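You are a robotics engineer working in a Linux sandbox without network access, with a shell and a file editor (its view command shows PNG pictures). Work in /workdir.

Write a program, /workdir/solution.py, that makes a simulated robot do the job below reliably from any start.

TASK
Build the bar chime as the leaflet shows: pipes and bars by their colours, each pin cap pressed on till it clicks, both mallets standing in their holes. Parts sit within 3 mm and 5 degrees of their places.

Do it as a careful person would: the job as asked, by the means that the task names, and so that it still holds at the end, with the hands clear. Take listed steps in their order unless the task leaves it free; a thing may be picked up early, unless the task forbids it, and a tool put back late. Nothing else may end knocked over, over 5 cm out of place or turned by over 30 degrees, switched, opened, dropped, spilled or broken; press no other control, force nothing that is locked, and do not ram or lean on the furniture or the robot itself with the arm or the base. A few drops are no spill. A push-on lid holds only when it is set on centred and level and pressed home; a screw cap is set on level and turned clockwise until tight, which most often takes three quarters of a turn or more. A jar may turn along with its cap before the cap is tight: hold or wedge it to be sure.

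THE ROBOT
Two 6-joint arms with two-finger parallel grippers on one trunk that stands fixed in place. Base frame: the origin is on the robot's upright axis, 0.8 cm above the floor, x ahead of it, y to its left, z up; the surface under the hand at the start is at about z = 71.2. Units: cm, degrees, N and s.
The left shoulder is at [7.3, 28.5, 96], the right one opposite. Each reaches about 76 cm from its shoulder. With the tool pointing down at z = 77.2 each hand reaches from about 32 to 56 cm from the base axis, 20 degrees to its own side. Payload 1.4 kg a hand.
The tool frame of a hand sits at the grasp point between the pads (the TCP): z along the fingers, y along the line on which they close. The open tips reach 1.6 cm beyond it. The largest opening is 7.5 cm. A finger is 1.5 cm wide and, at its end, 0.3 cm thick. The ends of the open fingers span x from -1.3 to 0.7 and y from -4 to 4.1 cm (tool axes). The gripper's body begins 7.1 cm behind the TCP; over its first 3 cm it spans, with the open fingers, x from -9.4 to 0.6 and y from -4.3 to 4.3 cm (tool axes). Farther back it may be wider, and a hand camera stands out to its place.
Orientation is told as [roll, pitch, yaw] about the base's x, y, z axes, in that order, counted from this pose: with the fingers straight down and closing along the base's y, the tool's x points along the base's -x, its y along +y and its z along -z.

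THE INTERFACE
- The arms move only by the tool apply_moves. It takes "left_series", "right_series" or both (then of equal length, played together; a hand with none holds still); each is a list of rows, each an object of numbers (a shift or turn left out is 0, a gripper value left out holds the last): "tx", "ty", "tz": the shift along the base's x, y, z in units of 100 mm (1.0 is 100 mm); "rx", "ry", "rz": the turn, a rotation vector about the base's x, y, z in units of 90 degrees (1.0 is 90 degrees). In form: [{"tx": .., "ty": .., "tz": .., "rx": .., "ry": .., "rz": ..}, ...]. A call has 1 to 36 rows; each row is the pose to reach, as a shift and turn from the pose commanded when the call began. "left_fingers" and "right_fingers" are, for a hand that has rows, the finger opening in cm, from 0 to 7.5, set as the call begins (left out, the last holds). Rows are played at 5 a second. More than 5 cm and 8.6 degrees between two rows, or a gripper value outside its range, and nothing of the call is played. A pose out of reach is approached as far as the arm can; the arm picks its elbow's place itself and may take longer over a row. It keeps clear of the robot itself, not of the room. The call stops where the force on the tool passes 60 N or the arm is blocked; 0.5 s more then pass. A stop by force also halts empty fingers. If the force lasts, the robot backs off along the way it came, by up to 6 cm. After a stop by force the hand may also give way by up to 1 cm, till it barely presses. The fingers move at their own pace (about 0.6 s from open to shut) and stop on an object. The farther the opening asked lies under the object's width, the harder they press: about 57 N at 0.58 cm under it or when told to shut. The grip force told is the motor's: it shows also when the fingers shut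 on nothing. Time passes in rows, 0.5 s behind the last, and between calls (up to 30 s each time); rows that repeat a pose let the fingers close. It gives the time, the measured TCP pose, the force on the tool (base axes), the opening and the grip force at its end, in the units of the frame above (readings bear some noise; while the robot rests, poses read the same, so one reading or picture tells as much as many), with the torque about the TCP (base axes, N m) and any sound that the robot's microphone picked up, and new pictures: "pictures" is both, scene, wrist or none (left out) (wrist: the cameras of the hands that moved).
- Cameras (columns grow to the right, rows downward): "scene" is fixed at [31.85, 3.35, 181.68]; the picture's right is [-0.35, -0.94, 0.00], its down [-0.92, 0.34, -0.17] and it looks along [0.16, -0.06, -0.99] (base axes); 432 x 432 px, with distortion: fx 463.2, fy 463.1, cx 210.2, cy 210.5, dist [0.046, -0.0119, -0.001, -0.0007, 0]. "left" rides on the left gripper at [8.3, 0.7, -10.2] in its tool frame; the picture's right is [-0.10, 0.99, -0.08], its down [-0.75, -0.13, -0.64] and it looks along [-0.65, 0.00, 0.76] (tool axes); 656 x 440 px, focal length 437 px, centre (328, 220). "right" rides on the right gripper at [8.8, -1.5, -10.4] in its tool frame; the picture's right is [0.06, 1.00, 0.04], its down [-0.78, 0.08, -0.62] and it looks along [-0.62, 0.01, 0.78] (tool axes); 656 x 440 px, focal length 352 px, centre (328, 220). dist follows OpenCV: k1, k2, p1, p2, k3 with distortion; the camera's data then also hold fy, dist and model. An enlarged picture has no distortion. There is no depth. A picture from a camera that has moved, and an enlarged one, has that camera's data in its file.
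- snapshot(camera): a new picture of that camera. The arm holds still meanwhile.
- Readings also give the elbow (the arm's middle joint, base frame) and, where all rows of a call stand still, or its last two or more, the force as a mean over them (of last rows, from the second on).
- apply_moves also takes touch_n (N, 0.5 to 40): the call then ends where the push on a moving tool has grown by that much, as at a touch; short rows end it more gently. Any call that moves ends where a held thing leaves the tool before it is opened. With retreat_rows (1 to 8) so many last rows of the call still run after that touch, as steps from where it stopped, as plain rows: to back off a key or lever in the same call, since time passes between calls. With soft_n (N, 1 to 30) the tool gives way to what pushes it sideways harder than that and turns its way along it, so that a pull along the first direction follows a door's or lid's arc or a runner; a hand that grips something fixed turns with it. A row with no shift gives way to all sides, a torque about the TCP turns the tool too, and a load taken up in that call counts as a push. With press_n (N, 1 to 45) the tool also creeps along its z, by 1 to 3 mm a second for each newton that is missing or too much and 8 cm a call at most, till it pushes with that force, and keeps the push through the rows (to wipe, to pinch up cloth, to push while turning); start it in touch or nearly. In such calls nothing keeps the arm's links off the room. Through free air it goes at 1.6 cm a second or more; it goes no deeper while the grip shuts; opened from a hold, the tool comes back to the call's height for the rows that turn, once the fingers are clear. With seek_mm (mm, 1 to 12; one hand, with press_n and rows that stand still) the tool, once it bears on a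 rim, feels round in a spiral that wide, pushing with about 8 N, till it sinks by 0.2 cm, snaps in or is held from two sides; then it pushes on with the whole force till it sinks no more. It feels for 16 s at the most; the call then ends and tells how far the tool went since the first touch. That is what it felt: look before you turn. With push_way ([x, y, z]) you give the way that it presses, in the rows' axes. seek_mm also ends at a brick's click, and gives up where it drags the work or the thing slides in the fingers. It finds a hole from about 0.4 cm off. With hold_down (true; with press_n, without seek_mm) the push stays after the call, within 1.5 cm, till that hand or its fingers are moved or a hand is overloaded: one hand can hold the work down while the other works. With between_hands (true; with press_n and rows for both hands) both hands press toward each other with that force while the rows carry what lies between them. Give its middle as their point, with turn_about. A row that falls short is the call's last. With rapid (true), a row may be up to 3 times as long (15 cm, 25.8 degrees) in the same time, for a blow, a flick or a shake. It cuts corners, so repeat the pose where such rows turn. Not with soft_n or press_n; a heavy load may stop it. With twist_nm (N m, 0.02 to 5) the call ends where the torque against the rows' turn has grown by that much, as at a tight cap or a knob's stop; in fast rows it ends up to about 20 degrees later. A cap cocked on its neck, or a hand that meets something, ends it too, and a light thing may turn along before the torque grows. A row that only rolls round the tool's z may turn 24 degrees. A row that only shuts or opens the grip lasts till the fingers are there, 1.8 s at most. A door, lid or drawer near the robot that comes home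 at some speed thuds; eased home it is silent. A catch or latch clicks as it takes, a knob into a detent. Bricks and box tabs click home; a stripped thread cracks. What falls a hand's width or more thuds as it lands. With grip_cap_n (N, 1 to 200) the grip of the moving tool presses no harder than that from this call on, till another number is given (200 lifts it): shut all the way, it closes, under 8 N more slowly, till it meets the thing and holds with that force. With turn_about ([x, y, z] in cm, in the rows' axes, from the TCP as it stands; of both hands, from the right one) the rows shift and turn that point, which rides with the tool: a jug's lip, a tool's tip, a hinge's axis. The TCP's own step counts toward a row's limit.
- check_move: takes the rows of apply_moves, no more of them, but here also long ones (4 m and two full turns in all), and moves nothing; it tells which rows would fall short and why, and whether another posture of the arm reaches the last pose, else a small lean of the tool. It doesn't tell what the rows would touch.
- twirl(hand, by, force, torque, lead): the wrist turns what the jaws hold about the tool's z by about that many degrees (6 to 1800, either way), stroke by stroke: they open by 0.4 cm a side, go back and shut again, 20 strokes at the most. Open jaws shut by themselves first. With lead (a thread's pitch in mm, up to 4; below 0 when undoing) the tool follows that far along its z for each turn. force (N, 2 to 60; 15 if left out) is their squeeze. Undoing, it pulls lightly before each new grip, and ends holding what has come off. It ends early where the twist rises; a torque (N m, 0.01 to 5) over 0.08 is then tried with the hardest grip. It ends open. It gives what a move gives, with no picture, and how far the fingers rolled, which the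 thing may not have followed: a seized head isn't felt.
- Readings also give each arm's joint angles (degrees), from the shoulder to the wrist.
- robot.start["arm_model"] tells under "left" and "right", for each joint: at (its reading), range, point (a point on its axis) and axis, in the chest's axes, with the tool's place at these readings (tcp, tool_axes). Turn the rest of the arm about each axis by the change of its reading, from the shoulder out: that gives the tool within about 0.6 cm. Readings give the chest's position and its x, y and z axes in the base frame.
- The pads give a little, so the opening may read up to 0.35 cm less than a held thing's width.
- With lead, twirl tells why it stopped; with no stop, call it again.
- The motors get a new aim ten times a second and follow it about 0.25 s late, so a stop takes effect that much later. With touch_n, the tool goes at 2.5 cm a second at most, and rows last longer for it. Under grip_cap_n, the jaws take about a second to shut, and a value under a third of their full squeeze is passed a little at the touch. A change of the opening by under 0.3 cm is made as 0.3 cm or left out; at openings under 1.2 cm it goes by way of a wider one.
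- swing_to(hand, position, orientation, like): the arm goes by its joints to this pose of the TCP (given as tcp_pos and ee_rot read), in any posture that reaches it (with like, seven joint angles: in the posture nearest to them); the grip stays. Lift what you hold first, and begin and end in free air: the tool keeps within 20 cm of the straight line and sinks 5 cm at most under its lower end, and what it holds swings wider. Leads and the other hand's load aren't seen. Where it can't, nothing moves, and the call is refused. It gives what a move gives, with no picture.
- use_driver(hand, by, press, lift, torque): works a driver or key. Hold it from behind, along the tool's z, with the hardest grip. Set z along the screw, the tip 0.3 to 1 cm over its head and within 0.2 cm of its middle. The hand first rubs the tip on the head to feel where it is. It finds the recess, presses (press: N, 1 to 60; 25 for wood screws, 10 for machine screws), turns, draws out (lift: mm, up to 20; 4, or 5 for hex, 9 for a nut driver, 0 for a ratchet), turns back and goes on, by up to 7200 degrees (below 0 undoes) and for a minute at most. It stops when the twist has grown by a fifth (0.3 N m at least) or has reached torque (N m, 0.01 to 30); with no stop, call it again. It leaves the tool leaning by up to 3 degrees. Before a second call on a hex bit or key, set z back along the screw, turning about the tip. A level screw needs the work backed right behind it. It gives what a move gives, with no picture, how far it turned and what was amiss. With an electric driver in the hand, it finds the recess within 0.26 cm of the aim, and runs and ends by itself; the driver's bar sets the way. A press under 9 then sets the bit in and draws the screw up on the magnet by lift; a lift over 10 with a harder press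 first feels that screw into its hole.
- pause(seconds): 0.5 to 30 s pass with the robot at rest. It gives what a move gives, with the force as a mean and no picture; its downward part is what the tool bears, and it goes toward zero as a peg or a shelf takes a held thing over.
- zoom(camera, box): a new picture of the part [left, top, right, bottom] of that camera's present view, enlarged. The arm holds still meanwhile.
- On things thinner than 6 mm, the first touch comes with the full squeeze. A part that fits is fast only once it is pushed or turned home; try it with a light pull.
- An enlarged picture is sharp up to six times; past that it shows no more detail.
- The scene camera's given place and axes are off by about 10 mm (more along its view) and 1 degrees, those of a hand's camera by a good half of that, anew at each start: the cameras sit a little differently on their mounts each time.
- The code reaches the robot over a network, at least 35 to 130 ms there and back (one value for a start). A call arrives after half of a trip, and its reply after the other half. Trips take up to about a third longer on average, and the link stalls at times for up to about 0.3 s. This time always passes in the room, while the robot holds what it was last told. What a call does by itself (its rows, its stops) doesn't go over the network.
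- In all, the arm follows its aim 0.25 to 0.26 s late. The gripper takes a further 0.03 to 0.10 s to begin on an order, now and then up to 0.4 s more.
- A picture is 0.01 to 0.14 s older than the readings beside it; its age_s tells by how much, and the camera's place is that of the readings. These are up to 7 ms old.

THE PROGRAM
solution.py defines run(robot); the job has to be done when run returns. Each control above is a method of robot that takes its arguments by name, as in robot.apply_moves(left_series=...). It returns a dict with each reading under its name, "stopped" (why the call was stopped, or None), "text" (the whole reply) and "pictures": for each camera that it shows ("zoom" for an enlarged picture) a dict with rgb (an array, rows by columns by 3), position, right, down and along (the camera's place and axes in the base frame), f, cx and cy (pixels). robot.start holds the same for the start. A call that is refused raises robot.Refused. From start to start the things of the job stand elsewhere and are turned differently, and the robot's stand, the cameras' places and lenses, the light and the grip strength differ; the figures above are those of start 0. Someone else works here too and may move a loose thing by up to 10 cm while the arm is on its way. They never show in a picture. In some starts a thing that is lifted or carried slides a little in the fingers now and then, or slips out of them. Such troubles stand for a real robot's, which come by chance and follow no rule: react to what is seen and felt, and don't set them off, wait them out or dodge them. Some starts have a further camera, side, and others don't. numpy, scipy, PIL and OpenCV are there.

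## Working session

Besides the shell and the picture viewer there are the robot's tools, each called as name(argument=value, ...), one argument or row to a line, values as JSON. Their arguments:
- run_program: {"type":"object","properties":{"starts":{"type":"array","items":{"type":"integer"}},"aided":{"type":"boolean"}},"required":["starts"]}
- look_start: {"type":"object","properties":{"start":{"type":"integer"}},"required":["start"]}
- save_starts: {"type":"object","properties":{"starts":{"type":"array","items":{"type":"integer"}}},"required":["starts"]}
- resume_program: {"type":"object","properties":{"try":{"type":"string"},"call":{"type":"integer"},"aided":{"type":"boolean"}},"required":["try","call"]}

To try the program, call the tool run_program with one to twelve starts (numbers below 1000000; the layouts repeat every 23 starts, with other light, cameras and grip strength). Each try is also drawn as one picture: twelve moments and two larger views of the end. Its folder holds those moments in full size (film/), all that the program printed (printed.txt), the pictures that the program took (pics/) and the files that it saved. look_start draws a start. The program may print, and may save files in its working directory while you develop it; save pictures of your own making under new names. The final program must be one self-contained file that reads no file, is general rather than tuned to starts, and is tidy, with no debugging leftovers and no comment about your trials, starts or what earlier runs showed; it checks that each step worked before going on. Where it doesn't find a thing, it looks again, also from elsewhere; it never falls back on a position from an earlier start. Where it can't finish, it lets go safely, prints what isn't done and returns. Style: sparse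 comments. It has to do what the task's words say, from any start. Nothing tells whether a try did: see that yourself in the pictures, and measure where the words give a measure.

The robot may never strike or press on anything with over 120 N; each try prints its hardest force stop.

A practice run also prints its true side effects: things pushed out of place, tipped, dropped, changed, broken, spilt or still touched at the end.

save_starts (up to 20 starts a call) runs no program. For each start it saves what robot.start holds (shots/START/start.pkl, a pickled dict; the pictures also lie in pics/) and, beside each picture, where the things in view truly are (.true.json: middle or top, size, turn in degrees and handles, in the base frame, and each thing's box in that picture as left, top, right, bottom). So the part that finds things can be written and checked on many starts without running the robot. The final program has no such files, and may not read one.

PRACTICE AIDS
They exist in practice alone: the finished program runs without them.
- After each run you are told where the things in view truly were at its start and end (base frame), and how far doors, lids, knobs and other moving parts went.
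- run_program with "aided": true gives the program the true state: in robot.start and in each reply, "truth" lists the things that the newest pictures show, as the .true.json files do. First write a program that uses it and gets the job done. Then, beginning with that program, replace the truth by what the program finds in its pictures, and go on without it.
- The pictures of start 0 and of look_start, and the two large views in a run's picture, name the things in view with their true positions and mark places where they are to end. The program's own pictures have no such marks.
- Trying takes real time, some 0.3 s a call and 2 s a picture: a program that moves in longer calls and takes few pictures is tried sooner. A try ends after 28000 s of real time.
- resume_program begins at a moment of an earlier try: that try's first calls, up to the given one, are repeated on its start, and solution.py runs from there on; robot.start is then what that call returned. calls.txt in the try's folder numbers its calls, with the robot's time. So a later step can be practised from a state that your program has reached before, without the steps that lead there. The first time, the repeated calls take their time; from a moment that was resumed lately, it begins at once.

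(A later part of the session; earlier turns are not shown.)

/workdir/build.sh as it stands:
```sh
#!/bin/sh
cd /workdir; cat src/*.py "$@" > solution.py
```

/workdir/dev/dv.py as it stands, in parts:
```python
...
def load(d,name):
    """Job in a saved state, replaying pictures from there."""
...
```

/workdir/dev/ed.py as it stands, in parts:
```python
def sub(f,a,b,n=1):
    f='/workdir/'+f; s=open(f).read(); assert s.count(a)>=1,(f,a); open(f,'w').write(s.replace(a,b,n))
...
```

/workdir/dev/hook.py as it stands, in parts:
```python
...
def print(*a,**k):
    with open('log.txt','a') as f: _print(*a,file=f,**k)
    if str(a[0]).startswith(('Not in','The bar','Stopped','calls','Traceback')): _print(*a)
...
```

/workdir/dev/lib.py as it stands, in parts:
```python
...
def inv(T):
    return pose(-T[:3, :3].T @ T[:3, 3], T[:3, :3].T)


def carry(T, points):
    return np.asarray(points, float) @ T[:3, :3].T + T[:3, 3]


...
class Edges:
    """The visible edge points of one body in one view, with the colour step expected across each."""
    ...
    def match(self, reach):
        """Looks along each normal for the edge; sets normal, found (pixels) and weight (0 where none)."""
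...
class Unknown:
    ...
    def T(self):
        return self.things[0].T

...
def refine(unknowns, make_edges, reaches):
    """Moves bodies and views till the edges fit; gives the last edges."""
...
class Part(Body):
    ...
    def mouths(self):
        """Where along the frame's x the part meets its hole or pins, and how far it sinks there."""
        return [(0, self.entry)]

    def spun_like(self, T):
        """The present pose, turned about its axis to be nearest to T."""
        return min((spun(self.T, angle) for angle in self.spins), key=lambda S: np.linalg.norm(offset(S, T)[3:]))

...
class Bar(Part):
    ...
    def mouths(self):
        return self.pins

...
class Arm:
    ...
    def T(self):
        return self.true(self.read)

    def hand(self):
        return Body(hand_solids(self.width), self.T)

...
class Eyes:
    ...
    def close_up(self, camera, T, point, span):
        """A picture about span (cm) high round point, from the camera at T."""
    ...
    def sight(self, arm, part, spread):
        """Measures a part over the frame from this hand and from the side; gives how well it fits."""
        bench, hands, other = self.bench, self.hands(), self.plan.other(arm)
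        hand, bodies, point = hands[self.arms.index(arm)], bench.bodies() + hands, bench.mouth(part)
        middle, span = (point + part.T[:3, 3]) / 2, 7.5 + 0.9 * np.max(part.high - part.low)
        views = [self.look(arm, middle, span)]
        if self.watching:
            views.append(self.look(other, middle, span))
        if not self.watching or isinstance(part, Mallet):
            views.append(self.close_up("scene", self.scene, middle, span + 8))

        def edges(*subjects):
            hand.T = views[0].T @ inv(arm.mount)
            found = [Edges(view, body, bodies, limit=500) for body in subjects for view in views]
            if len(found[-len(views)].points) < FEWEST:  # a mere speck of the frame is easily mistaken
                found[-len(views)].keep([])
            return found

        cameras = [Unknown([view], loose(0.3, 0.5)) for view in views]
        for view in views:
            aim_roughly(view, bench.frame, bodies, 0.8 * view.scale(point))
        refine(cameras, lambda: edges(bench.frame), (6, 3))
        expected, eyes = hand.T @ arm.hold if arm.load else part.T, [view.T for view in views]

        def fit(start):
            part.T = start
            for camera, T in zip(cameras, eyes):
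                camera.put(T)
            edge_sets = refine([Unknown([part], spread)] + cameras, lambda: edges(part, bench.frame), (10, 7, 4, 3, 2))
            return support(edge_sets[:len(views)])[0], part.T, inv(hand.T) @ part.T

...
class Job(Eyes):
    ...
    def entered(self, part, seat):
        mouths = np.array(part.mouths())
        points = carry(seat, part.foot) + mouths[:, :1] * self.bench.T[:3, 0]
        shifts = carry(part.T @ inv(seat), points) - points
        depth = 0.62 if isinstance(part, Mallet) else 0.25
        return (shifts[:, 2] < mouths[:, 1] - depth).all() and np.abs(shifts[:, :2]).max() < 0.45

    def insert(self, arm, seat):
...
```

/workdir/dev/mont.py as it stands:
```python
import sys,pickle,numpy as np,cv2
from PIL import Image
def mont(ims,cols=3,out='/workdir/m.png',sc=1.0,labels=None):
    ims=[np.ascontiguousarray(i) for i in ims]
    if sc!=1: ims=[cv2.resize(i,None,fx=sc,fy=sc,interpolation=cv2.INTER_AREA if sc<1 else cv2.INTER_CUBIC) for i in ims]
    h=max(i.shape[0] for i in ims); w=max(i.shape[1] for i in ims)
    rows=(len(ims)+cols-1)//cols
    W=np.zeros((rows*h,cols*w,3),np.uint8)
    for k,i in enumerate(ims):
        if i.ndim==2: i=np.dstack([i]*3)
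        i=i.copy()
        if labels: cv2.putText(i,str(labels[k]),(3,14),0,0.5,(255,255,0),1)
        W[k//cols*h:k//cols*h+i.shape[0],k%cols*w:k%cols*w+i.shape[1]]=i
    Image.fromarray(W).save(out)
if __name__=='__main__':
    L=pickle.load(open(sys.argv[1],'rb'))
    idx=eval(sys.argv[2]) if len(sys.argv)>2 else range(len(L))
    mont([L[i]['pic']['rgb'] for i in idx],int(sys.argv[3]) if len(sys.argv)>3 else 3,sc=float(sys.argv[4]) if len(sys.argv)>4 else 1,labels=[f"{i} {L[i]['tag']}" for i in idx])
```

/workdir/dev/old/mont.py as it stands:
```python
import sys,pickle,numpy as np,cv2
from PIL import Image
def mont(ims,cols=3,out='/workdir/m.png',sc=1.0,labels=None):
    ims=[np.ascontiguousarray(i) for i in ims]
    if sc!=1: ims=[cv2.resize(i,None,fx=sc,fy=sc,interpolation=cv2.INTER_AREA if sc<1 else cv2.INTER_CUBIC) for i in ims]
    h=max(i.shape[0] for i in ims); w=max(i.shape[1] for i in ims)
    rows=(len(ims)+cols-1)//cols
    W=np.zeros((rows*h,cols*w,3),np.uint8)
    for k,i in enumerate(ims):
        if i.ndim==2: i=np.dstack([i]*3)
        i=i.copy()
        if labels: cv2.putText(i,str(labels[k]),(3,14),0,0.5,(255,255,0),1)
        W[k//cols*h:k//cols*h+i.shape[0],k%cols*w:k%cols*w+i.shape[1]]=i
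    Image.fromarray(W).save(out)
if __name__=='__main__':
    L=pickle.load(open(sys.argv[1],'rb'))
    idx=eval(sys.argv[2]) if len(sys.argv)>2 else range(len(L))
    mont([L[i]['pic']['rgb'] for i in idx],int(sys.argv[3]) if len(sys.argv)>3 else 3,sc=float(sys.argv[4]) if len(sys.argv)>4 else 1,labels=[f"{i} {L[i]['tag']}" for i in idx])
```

```bash
cd /workdir/dev; python - <<'E'
from dv import *
O=pickle.load(open('z2.pkl','rb'))
for r,o in O:
    if np.linalg.norm(o[0][3]-o[1][3])>.5 or max(np.linalg.norm(x[2]) for x in o)>.16 and o[0][1][2]<-.5:
        print(r[0],r[1],r[3],*[f'| {x[0]:.2f} foot {x[1]} lean {x[3].round(1)} off {x[4]:.2f}' for x in o])
E
```

```text
039_start102 581 [(43, 32), (135, 123), (161, 85)] | 0.90 foot [ 0.13 -0.1  -1.01] lean [0.1 0.3] off 0.15 | 0.90 foot [-0.1   0.   -0.98] lean [0.4 0.2] off 0.05
039_start102 585 [(63, 49), (160, 128), (154, 86)] | 0.97 foot [ 0.02 -0.06 -2.93] lean [-0.1  0.2] off 0.04 | 0.97 foot [-0.17  0.03 -2.91] lean [ 0.1 -0. ] off 0.16
039_start94 714 [(110, 73), (197, 129), (167, 117)] | 0.96 foot [-0.04 -0.08 -2.8 ] lean [-0.1  0.4] off 0.06 | 0.97 foot [-0.05 -0.07 -2.86] lean [ 0.3 -0. ] off 0.07
039_start95 612 [(17, 13), (167, 134), (159, 81)] | 0.92 foot [-0.13  0.   -2.89] lean [-1.   2.2] off 0.43 | 0.92 foot [-0.14  0.   -2.88] lean [-1.   2.2] off 0.43
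039_start96 686 [(13, 7), (174, 129), (100, 77)] | 0.91 foot [ 0.49 -0.1  -2.14] lean [-1.6  0.7] off 0.25 | 0.93 foot [ 0.1  -0.02 -2.1 ] lean [-0.6  0.5] off 0.05
039_start98 580 [(38, 40), (156, 133), (238, 96)] | 0.87 foot [-0.01  0.02 -2.75] lean [0.2 0.1] off 0.04 | 0.90 foot [ 0.25  0.32 -2.75] lean [-0.8 -1. ] off 0.20
039_start98 589 [(59, 55), (154, 134), (228, 95)] | 0.94 foot [ 0.07  0.06 -2.89] lean [ 3.8 -0.3] off 0.64 | 0.95 foot [ 0.38  0.39 -2.93] lean [ 2.9 -1.1] off 0.85
039_start98 599 [(70, 63), (154, 134), (229, 95)] | 0.95 foot [-0.28 -0.15 -2.91] lean [ 2.6 -1.6] off 0.42 | 0.94 foot [ 0.13  0.17 -2.92] lean [ 1.2 -2.7] off 0.40
039_start98 609 [(69, 59), (154, 134), (227, 95)] | 0.61 foot [ 0.51  0.6  -3.22] lean [ 1.7 -1. ] off 0.89 | 0.61 foot [-0.07  0.   -3.12] lean [ 2.6 -0.1] off 0.34
039_start98 629 [(61, 54), (154, 134), (229, 95)] | 0.94 foot [ 0.12  0.11 -2.91] lean [ 0.6 -2.6] off 0.35 | 0.93 foot [-0.29 -0.2  -2.89] lean [ 1.7 -1.9] off 0.50
039_start98 649 [(64, 54), (154, 134), (227, 95)] | 0.92 foot [ 0.06  0.11 -2.9 ] lean [ 3.7 -1.6] off 0.64 | 0.94 foot [ 0.08  0.14 -2.9 ] lean [ 3.5 -1.8] off 0.62
039_start98 659 [(63, 55), (154, 134), (227, 95)] | 0.66 foot [ 0.37  0.46 -2.95] lean [ 0.4 -3.6] off 0.44 | 0.60 foot [-0.09  0.02 -3.04] lean [ 3.3 -0.7] off 0.42
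039_start98 679 [(71, 64), (154, 134), (227, 95)] | 0.94 foot [ 0.12  0.13 -2.91] lean [ 0.5 -2.8] off 0.35 | 0.93 foot [ 0.15  0.18 -2.92] lean [ 0.3 -3. ] off 0.35
039_start98 689 [(58, 56), (154, 134), (228, 95)] | 0.60 foot [-0.14 -0.03 -3.09] lean [5.5 1.7] off 0.73 | 0.96 foot [ 0.13  0.18 -2.92] lean [ 0.9 -3.1] off 0.40
040_start100 590 [(12, 5), (141, 110), (239, 100)] | 0.89 foot [ 0.58 -0.4  -1.05] lean [-1.4  0.9] off 0.44 | 0.89 foot [ 0.12 -0.18 -1.02] lean [-0.2  0.3] off 0.15
040_start100 600 [(12, 5), (138, 108), (238, 100)] | 0.90 foot [ 0.61 -0.41 -0.98] lean [-1.8  0.9] off 0.43 | 0.89 foot [ 0.14 -0.18 -0.95] lean [-0.5  0.3] off 0.14
040_start100 610 [(12, 5), (145, 110), (238, 100)] | 0.89 foot [ 0.57 -0.29 -1.21] lean [-1.   0.7] off 0.45 | 0.87 foot [ 0.17 -0.09 -1.18] lean [0.1 0.1] off 0.19
040_start100 640 [(12, 5), (138, 106), (241, 102)] | 0.90 foot [ 0.63 -0.39 -0.83] lean [-1.2  0.7] off 0.53 | 0.87 foot [ 0.23 -0.19 -0.8 ] lean [-0.1  0.2] off 0.27
040_start100 650 [(13, 7), (135, 106), (237, 100)] | 0.89 foot [ 0.53 -0.24 -0.68] lean [-1.3  0.7] off 0.34 | 0.87 foot [ 0.05 -0.02 -0.65] lean [0.1 0.2] off 0.07
040_start100 690 [(13, 7), (136, 106), (239, 100)] | 0.91 foot [ 0.6  -0.37 -0.87] lean [-1.1  0.6] off 0.51 | 0.87 foot [ 0.16 -0.15 -0.83] lean [-0.   0.1] off 0.22
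040_start100 727 [(52, 47), (186, 136), (231, 101)] | 0.89 foot [-0.21 -0.01 -3.01] lean [0.5 1. ] off 0.20 | 0.85 foot [ 0.01 -0.04 -3.  ] lean [-0.2  1. ] off 0.11
040_start101 562 [(14, 16), (165, 131), (185, 86)] | 0.93 foot [-0.09 -0.01 -2.59] lean [0.  0.3] off 0.09 | 0.93 foot [-0.18 -0.09 -2.58] lean [0.3 0.5] off 0.14
040_start101 680 [(69, 55), (192, 138), (134, 65)] | 0.98 foot [-0.04 -0.01 -2.84] lean [-1.2  3. ] off 0.48 | 0.94 foot [ 0.   -0.11 -2.85] lean [-0.7  3.2] off 0.38
```

```bash
cd /workdir/dev; python - <<'E'
from ed import *
sub('src/6_eyes.py','''            views.append(self.close_up("scene", self.scene, middle, span + 8))

        def edges(*subjects):
            hand.T = views[0].T @ inv(arm.mount)
            return [Edges(view, body, bodies, limit=500) for body in subjects for view in views]
''','''            views.append(self.close_up("scene", self.scene, middle, span + 8))
        # a mere speck of the frame is too easily mistaken
        anchors = [(view, bench.frame) for view in views if len(Edges(view, bench.frame, bodies).points) >= 20]
        subjects = [(view, part) for view in views] + anchors

        def edges(pairs):
            hand.T = views[0].T @ inv(arm.mount)
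            return [Edges(view, body, bodies, limit=500) for view, body in pairs]
''')
sub('src/6_eyes.py','refine(cameras, lambda: edges(bench.frame), (6, 3))','refine(cameras, lambda: edges(anchors), (6, 3))')
sub('src/6_eyes.py','lambda: edges(part, bench.frame), (10','lambda: edges(subjects), (10')
sub('src/7_job.py','''        depth = 0.62 if isinstance(part, Mallet) else 0.25
        return (shifts[:, 2] < mouths[:, 1] - depth).all() and np.abs(shifts[:, :2]).max() < 0.45
''','''        depth, beside = (0.62, 0.7) if isinstance(part, Mallet) else (0.25, 0.45)
        return (shifts[:, 2] < mouths[:, 1] - depth).all() and np.abs(shifts[:, :2]).max() < beside
''')
E
cat ../src/*.py > lib.py
cat > z3.py <<'E'
from dv import *
d='040_start100'
for n in (101,220,413,585,590,600,610,620,640,650,690,714,718,750):
    if not os.path.exists(f'/workdir/runs/{d}/si_{n}.pkl'): print('no',n); continue
    J,S=load(d,f'si_{n}'); B=J.bench; part=B.parts[S['part']]; arm=J.arms[S['arm']]; J.watching=S['watching']
    sh=J.sight(arm,part,S['args'][1]); print(n,part.name,round(sh,2),carry(part.T,part.foot)-S['args'][0],J.entered(part,part.spun_like(part.T)@inv(part.T)@B.T@part.seat))
E
python z3.py; grep -h "sight \(103\|222\|415\) " ../runs/040_start100/log.txt | cut -c1-100
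# all mallet pecks that ended deep but were judged beside the hole, and shallow ones by lag
python - <<'E'
import re,glob,numpy as np
arr=lambda s:np.array([float(x) for x in s.split()])
for d in sorted(glob.glob('/workdir/runs/03[2-9]*')+glob.glob('/workdir/runs/040*')):
    last=None; mal=False
    try: L=open(d+'/log.txt').readlines()
    except: continue
    for l in L:
        if re.match(r'\d+ ',l): mal='mallet' in l
        if l.startswith('   dip'): last=l
        m=re.match(r'   sight (\d+).*?\[(.*?)\] foot \[(.*?)\] lean \[(.*?)\].*lag \[(.*?)\]',l)
        if m and last and mal and '(1.2' in last:
            f=arr(m[3])
            if f[2]<-.3 and abs(f[:2]).max()>.3: print(d[-12:],m[1],f,arr(m[5]))
        if m: last=None
E
```

```text
101 orange pipe 0.84 [-0.02 -0.05 -5.55] True
220 red bar 0.94 [-0.11 -0.01 -1.31] True
413 pin cap 0.88 [-0.01 -0.01 -0.88] True
585 mallet 0.93 [-0.02  0.47  1.71] False
590 mallet 0.89 [ 0.12 -0.18 -1.02] True
600 mallet 0.89 [ 0.14 -0.18 -0.95] True
610 mallet 0.87 [ 0.17 -0.09 -1.18] True
620 mallet 0.9 [ 0.28  0.31 -0.02] False
640 mallet 0.87 [ 0.23 -0.19 -0.8 ] True
650 mallet 0.87 [ 0.05 -0.02 -0.65] True
690 mallet 0.87 [ 0.16 -0.15 -0.83] True
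714 mallet 0.89 [ 0.03 -0.01 -0.74] True
718 mallet 0.86 [-0.05  0.01 -2.49] True
750 mallet 0.93 [-0.06  0.06 -2.94] True
   sight 103  [0.86, 0.82, 0.67, 0.84] foot [-0.02 -0.05 -5.55] lean [0.1 0.3] dhold  lag [-0.23  0.
   sight 222  [0.95, 0.94, 0.83, 0.82] foot [-0.11 -0.01 -1.31] lean [ 0.8 -0. ] dhold [-0.  -0.   0
   sight 415  [0.86, 0.97, 0.72, 0.78] foot [-0.01 -0.01 -0.88] lean [-0.1  0.2] dhold [0.  0.  0.  
/036_start72 645 [ 0.14  0.34 -0.91] [0.  0.  0.2]
040_start100 593 [ 0.58 -0.4  -1.05] [ 0.04  0.02 -0.04]
040_start100 603 [ 0.61 -0.41 -0.98] [ 0.05 -0.01  0.01]
040_start100 613 [ 0.57 -0.29 -1.21] [-0.05  0.06 -0.14]
040_start100 643 [ 0.63 -0.39 -0.83] [-0.1   0.05  0.05]
040_start100 653 [ 0.53 -0.24 -0.68] [0.04 0.08 0.2 ]
040_start100 693 [ 0.6  -0.37 -0.87] [-0.02  0.04  0.04]
```

```bash
cd /workdir; ./build.sh; python -c "import solution"; awk 'length>120' solution.py | wc -l; grep -n "open(\|pickle\|^import\|^from" solution.py; md5sum solution.py
```

```text
0
6:import functools
7:import itertools
8:from collections import namedtuple
9:from contextlib import suppress
11:import cv2
12:import numpy as np
13:from scipy.linalg import block_diag
14:from scipy.optimize import least_squares, linear_sum_assignment
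15:from scipy.sparse.csgraph import dijkstra
16:from scipy.spatial import ConvexHull
17:from scipy.spatial.distance import cdist
18:from scipy.spatial.transform import Rotation
ab9b8c78f627805d5a24b0d422c526f9  solution.py
```

run_program(
  starts=[12,13,14,15,16,17],
)

```text
start 12: the program ran to its end; ended at 1381 s after 707 calls; force stops 0; side effects: none; picture: runs/041_start12/film.png
truly, at the start (base frame, cm): red collared pipe middle [49.1, -11.8, 76.8], turned -131.0 degrees; red tone bar middle [35.6, 39.5, 74.4], turned -83.0 degrees; orange collared pipe middle [48.6, -21.2, 76.4], turned 92.0 degrees; orange tone bar middle [34.2, 50.5, 74.4], turned -83.0 degrees; yellow collared pipe middle [40.6, -22.1, 76.0], turned 3.0 degrees; yellow tone bar middle [36.3, 33.9, 74.4], turned -83.0 degrees; green collared pipe middle [47.0, -15.3, 75.5], turned -147.0 degrees; green tone bar middle [34.9, 45.0, 74.4], turned -83.0 degrees; blue collared pipe middle [39.2, -13.9, 75.2], turned -25.0 degrees; blue tone bar middle [38.4, 13.8, 74.4], turned -173.0 degrees; purple collared pipe middle [38.2, -3.7, 74.8], turned 35.0 degrees; purple tone bar middle [33.2, 12.0, 74.4], turned 7.0 degrees; chime mallet middle [54.3, -8.5, 81.8], turned -83.0 degrees; chime mallet middle [55.4, -17.0, 81.8], turned -83.0 degrees; pin cap middle [32.1, 0.7, 73.8], turned 16.0 degrees; pin cap middle [29.3, -3.3, 72.4], turned -6.0 degrees
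truly, at the end (base frame, cm): red collared pipe middle [50.8, 25.8, 78.4], turned -110.0 degrees; red tone bar middle [50.8, 25.9, 82.9], turned -83.0 degrees; orange collared pipe middle [51.4, 21.7, 78.9], turned 102.0 degrees; orange tone bar middle [51.3, 21.6, 82.9], turned -83.0 degrees; yellow collared pipe middle [51.9, 17.6, 79.2], turned 9.0 degrees; yellow tone bar middle [51.9, 17.6, 82.9], turned -83.0 degrees; green collared pipe middle [52.4, 13.4, 79.7], turned -141.0 degrees; green tone bar middle [52.4, 13.5, 82.9], turned -83.0 degrees; blue collared pipe middle [52.9, 9.4, 80.0], turned -15.0 degrees; blue tone bar middle [53.0, 9.4, 82.9], turned 97.0 degrees; purple tone bar middle [53.4, 5.3, 82.9], turned 97.0 degrees; chime mallet middle [55.4, 29.6, 86.8], turned -38.0 degrees; chime mallet middle [59.0, 2.6, 86.8], turned -67.0 degrees; pin cap middle [45.6, 25.1, 84.0], turned 50.0 degrees; pin cap middle [46.4, 21.0, 84.0], turned -1.0 degrees; pin cap middle [49.8, 4.8, 84.0], turned -38.0 degrees
Looking again: the pin cap is not where it was.
The bar chime is built.

start 13: the program ran to its end; ended at 1381 s after 685 calls; force stops 0; side effects: none; picture: runs/041_start13/film.png
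truly, at the start (base frame, cm): red collared pipe middle [42.7, -22.9, 76.3], turned 61.0 degrees; red tone bar middle [36.7, 36.6, 74.0], turned -82.0 degrees; orange collared pipe middle [47.4, -18.1, 75.9], turned 88.0 degrees; orange tone bar middle [35.2, 47.5, 74.0], turned -82.0 degrees; yellow collared pipe middle [42.4, -13.2, 75.5], turned 132.0 degrees; yellow tone bar middle [37.4, 31.2, 74.0], turned -82.0 degrees; green collared pipe middle [49.3, -23.6, 75.1], turned 90.0 degrees; green tone bar middle [35.9, 42.0, 74.0], turned -82.0 degrees; blue collared pipe middle [50.0, -10.9, 74.8], turned 45.0 degrees; blue tone bar middle [39.7, 11.5, 74.0], turned -172.0 degrees; purple collared pipe middle [44.5, -7.0, 74.4], turned -110.0 degrees; purple tone bar middle [35.0, 10.8, 74.0], turned -165.0 degrees; chime mallet middle [55.5, -10.1, 81.2], turned -82.0 degrees; chime mallet middle [58.2, -18.1, 81.2], turned 139.0 degrees; pin cap middle [34.5, 1.0, 73.4], turned 27.0 degrees; pin cap middle [32.0, -7.4, 72.0], turned -117.0 degrees
truly, at the end (base frame, cm): red collared pipe middle [51.8, 23.4, 77.9], turned 112.0 degrees; red tone bar middle [51.8, 23.3, 82.3], turned -82.0 degrees; orange collared pipe middle [52.3, 19.3, 78.3], turned 83.0 degrees; orange tone bar middle [52.3, 19.3, 82.3], turned -82.0 degrees; yellow collared pipe middle [52.9, 15.3, 78.7], turned 126.0 degrees; yellow tone bar middle [52.9, 15.4, 82.3], turned -82.0 degrees; green collared pipe middle [53.5, 11.3, 79.2], turned 144.0 degrees; green tone bar middle [53.5, 11.3, 82.3], turned -82.0 degrees; blue collared pipe middle [54.0, 7.4, 79.5], turned -5.0 degrees; blue tone bar middle [54.0, 7.3, 82.3], turned 98.0 degrees; purple collared pipe middle [54.6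, 3.3, 79.9], turned -115.0 degrees; purple tone bar middle [54.5, 3.3, 82.3], turned -82.0 degrees; chime mallet middle [56.2, 27.3, 86.1], turned -53.0 degrees; chime mallet middle [59.7, 0.7, 86.1], turned 154.0 degrees; pin cap middle [46.7, 22.7, 83.4], turned 67.0 degrees; pin cap middle [47.5, 18.7, 83.4], turned 29.0 degrees
The bar chime is built.

start 14: the program ran to its end; ended at 1333 s after 670 calls; force stops 0; side effects: none; picture: runs/041_start14/film.png
truly, at the start (base frame, cm): red collared pipe middle [45.0, -26.1, 77.9], turned 57.0 degrees; red tone bar middle [31.4, 34.8, 75.5], turned -78.0 degrees; orange collared pipe middle [42.7, -12.0, 77.5], turned 28.0 degrees; orange tone bar middle [28.9, 46.1, 75.5], turned -78.0 degrees; yellow collared pipe middle [50.3, -10.2, 77.1], turned -154.0 degrees; yellow tone bar middle [32.6, 29.2, 75.5], turned -78.0 degrees; green collared pipe middle [41.8, -20.8, 76.6], turned -166.0 degrees; green tone bar middle [30.2, 40.5, 75.5], turned -78.0 degrees; blue collared pipe middle [52.2, -27.3, 76.3], turned 37.0 degrees; blue tone bar middle [35.2, 9.5, 75.5], turned -165.0 degrees; purple collared pipe middle [49.4, -18.4, 75.9], turned 17.0 degrees; purple tone bar middle [30.8, 7.2, 75.5], turned -168.0 degrees; chime mallet middle [55.2, -12.7, 83.1], turned -78.0 degrees; chime mallet middle [57.1, -21.5, 83.1], turned -78.0 degrees; pin cap middle [29.1, -8.1, 73.4], turned 146.0 degrees; pin cap middle [29.0, -14.0, 73.4], turned -162.0 degrees
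truly, at the end (base frame, cm): red collared pipe middle [48.4, 22.1, 79.6], turned 86.0 degrees; red tone bar middle [48.4, 22.2, 84.3], turned -78.0 degrees; orange collared pipe middle [49.3, 17.9, 80.1], turned 42.0 degrees; orange tone bar middle [49.4, 18.0, 84.3], turned -78.0 degrees; yellow collared pipe middle [50.3, 13.8, 80.5], turned -156.0 degrees; yellow tone bar middle [50.4, 13.9, 84.3], turned -78.0 degrees; green collared pipe middle [51.2, 9.6, 81.0], turned -137.0 degrees; green tone bar middle [51.2, 9.4, 84.3], turned -77.0 degrees; blue collared pipe middle [52.2, 5.4, 81.3], turned 83.0 degrees; blue tone bar middle [52.1, 5.4, 84.3], turned -78.0 degrees; purple collared pipe middle [53.1, 1.2, 81.7], turned 65.0 degrees; purple tone bar middle [53.0, 1.1, 84.3], turned 103.0 degrees; chime mallet middle [52.6, 26.5, 88.3], turned -33.0 degrees; chime mallet middle [58.9, -1.2, 88.3], turned -61.0 degrees; pin cap middle [43.1, 20.9, 85.5], turned -65.0 degrees; pin cap middle [44.3, 16.8, 85.5], turned -102.0 degrees
The bar chime is built.

start 15: the program ran to its end; ended at 1602 s after 871 calls; force stops 0; side effects: none; picture: runs/041_start15/film.png
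truly, at the start (base frame, cm): red collared pipe middle [56.5, -15.5, 77.2], turned -177.0 degrees; red tone bar middle [33.6, 41.5, 74.9], turned -76.0 degrees; orange collared pipe middle [49.0, -9.7, 76.8], turned -40.0 degrees; orange tone bar middle [31.0, 52.0, 74.9], turned -76.0 degrees; yellow collared pipe middle [42.8, -10.1, 76.4], turned 64.0 degrees; yellow tone bar middle [34.9, 36.3, 74.9], turned -76.0 degrees; green collared pipe middle [49.1, -5.4, 76.0], turned -28.0 degrees; green tone bar middle [32.3, 46.7, 74.9], turned -76.0 degrees; blue collared pipe middle [43.4, -1.7, 75.7], turned -53.0 degrees; blue tone bar middle [34.7, 15.9, 74.9], turned 10.0 degrees; purple collared pipe middle [41.2, -15.6, 75.3], turned 43.0 degrees; purple tone bar middle [40.0, 17.2, 74.9], turned 18.0 degrees; chime mallet middle [56.7, -2.5, 82.0], turned -76.0 degrees; chime mallet middle [58.6, -10.3, 82.0], turned -76.0 degrees; pin cap middle [29.8, -1.2, 73.0], turned -98.0 degrees; pin cap middle [37.7, -6.2, 74.3], turned 140.0 degrees
truly, at the end (base frame, cm): red collared pipe middle [49.7, 30.1, 78.8], turned -133.0 degrees; red tone bar middle [49.6, 30.1, 83.1], turned -76.0 degrees; orange collared pipe middle [50.7, 26.2, 79.2], turned -46.0 degrees; orange tone bar middle [50.6, 26.2, 83.1], turned -76.0 degrees; yellow collared pipe middle [51.6, 22.3, 79.6], turned 61.0 degrees; yellow tone bar middle [51.5, 22.3, 83.1], turned -76.0 degrees; green collared pipe middle [52.5, 18.5, 80.0], turned -13.0 degrees; green tone bar middle [52.5, 18.5, 83.1], turned -76.0 degrees; blue tone bar middle [53.5, 14.7, 83.1], turned 104.0 degrees; purple tone bar middle [54.5, 10.7, 83.1], turned 104.0 degrees; chime mallet middle [53.6, 34.3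, 86.8], turned -46.0 degrees; chime mallet middle [59.8, 8.7, 86.8], turned -76.0 degrees; pin cap middle [44.8, 28.8, 84.2], turned -25.0 degrees; pin cap middle [46.0, 25.0, 84.2], turned -179.0 degrees; pin cap middle [48.5, 17.4, 84.2], turned 104.0 degrees; pin cap middle [47.2, 21.2, 84.2], turned -4.0 degrees
Looking again: the blue pipe is not where it was.
Looking again: a mallet doesn't stand upright.
The bar chime is built.

start 16: the program ran to its end; ended at 1937 s after 1200 calls; force stops 0; side effects: none; picture: runs/041_start16/film.png
truly, at the start (base frame, cm): red collared pipe middle [45.9, -31.4, 76.8], turned -72.0 degrees; red tone bar middle [37.3, 28.9, 74.5], turned -80.0 degrees; orange collared pipe middle [42.7, -24.9, 76.4], turned 62.0 degrees; orange tone bar middle [35.5, 39.7, 74.5], turned -80.0 degrees; yellow collared pipe middle [44.1, -19.4, 76.0], turned -55.0 degrees; yellow tone bar middle [38.3, 23.6, 74.5], turned -80.0 degrees; green collared pipe middle [50.9, -13.5, 75.5], turned 131.0 degrees; green tone bar middle [36.4, 34.3, 74.5], turned -80.0 degrees; blue collared pipe middle [50.7, -30.5, 75.2], turned 21.0 degrees; blue tone bar middle [35.5, 2.9, 74.5], turned -170.0 degrees; purple collared pipe middle [53.9, -21.8, 74.9], turned -172.0 degrees; purple tone bar middle [39.9, 4.3, 74.5], turned -175.0 degrees; chime mallet middle [57.6, -17.3, 81.7], turned -80.0 degrees; chime mallet middle [59.0, -25.6, 81.7], turned -80.0 degrees; pin cap middle [34.4, -7.4, 73.8], turned 146.0 degrees; pin cap middle [31.7, -18.2, 72.5], turned 73.0 degrees
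truly, at the end (base frame, cm): red collared pipe middle [52.9, 16.1, 78.4], turned -33.0 degrees; red tone bar middle [52.8, 16.1, 82.8], turned -81.0 degrees; orange collared pipe middle [53.6, 12.1, 78.8], turned 115.0 degrees; orange tone bar middle [53.5, 12.1, 82.8], turned -81.0 degrees; yellow collared pipe middle [54.2, 8.1, 79.2], turned -49.0 degrees; yellow tone bar middle [54.2, 8.2, 82.8], turned -80.0 degrees; green collared pipe middle [54.9, 4.1, 79.7], turned -179.0 degrees; green tone bar middle [54.9, 4.1, 82.8], turned -80.0 degrees; blue collared pipe middle [55.5, 0.1, 79.9], turned 73.0 degrees; blue tone bar middle [55.5, 0.2, 82.8], turned 100.0 degrees; purple collared pipe middle [56.2, -3.8, 80.3], turned -149.0 degrees; purple tone bar middle [56.2, -3.9, 82.8], turned 100.0 degrees; chime mallet middle [57.6, -17.3, 81.7], turned -80.0 degrees; chime mallet middle [59.0, -25.6, 81.7], turned -80.0 degrees; pin cap middle [47.8, 15.3, 83.9], turned -178.0 degrees; pin cap middle [49.7, 7.4, 83.9], turned 110.0 degrees
Looking again: the blue pipe is not where it was.
Looking again: the pin cap is not to be found.
Looking again: the pin cap is not to be found.
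Looking again: the pin cap is not to be found.
Looking again: the pin cap is not to be found.
Looking again: the pin cap is not to be found.
Looking again: the pin cap is not to be found.
Looking again: the pin cap is not to be found.
Looking again: the pin cap is not where it was.
Looking again: the pin cap is not to be found.
Looking again: the pin cap is not to be found.
Looking again: the pin cap is not to be found.
Looking again: the pin cap is not to be found.
Looking again: the pin cap is not to be found.
Looking again: the pin cap is not to be found.
Looking again: the pin cap is not to be found.
Stopped: the pin cap can't be fitted.
Not in place: pin cap, mallet, mallet.

start 17: the program ran to its end; ended at 2505 s after 1227 calls; force stops 0; side effects: none; picture: runs/041_start17/film.png
truly, at the start (base frame, cm): red collared pipe middle [41.9, -11.8, 77.7], turned 16.0 degrees; red tone bar middle [33.0, 34.0, 75.4], turned -76.0 degrees; orange collared pipe middle [50.8, -10.6, 77.2], turned 71.0 degrees; orange tone bar middle [30.3, 44.4, 75.4], turned -76.0 degrees; yellow collared pipe middle [53.3, -16.5, 76.9], turned -120.0 degrees; yellow tone bar middle [34.3, 28.7, 75.4], turned -76.0 degrees; green collared pipe middle [45.0, -17.9, 76.4], turned 146.0 degrees; green tone bar middle [31.6, 39.2, 75.4], turned -76.0 degrees; blue collared pipe middle [51.3, -26.7, 76.1], turned -2.0 degrees; blue tone bar middle [38.6, 9.6, 75.4], turned 14.0 degrees; purple collared pipe middle [47.7, -22.4, 75.7], turned -128.0 degrees; purple tone bar middle [32.2, 10.3, 75.4], turned -166.0 degrees; chime mallet middle [56.4, -9.8, 82.5], turned -76.0 degrees; chime mallet middle [58.4, -17.9, 82.5], turned -76.0 degrees; pin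 cap middle [28.5, -9.4, 73.4], turned 62.0 degrees; pin cap middle [32.9, -11.8, 73.4], turned 8.0 degrees
truly, at the end (base frame, cm): red collared pipe middle [49.2, 22.6, 79.2], turned 58.0 degrees; red tone bar middle [49.1, 22.6, 83.6], turned -76.0 degrees; orange collared pipe middle [50.2, 18.6, 79.7], turned 62.0 degrees; orange tone bar middle [50.2, 18.7, 83.6], turned -76.0 degrees; yellow collared pipe middle [51.2, 14.7, 80.0], turned -75.0 degrees; yellow tone bar middle [51.1, 14.8, 83.6], turned -76.0 degrees; green collared pipe middle [52.1, 11.0, 80.5], turned 143.0 degrees; green tone bar middle [52.2, 10.8, 83.6], turned -76.0 degrees; blue collared pipe middle [53.1, 7.0, 80.8], turned 54.0 degrees; blue tone bar middle [53.2, 7.1, 83.6], turned -76.0 degrees; purple collared pipe middle [54.1, 3.2, 81.1], turned -98.0 degrees; purple tone bar middle [54.0, 3.1, 83.6], turned 104.0 degrees; chime mallet middle [53.1, 26.9, 87.3], turned -32.0 degrees; chime mallet middle [59.4, 1.2, 87.3], turned -61.0 degrees; pin cap middle [44.3, 21.3, 84.7], turned 101.0 degrees; pin cap middle [46.8, 13.7, 84.7], turned 108.0 degrees
Looking again: left arm: stopped in row 6 (left hand): the held thing left the tool; the commanded pose is now the measured one.
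Looking again: left arm: stopped in row 5 (left hand): the held thing left the tool; the commanded pose is now the measured one.
Looking again: the purple bar doesn't go in.
Looking again: the purple bar doesn't go in.
Looking again: left arm: stopped in row 7 (left hand): the held thing left the tool; the commanded pose is now the measured one.
Looking again: the pin cap is not on its pin.
Looking again: no grip reaches the pin cap.
Looking again: the pin cap is not where it was.
The bar chime is built.
```

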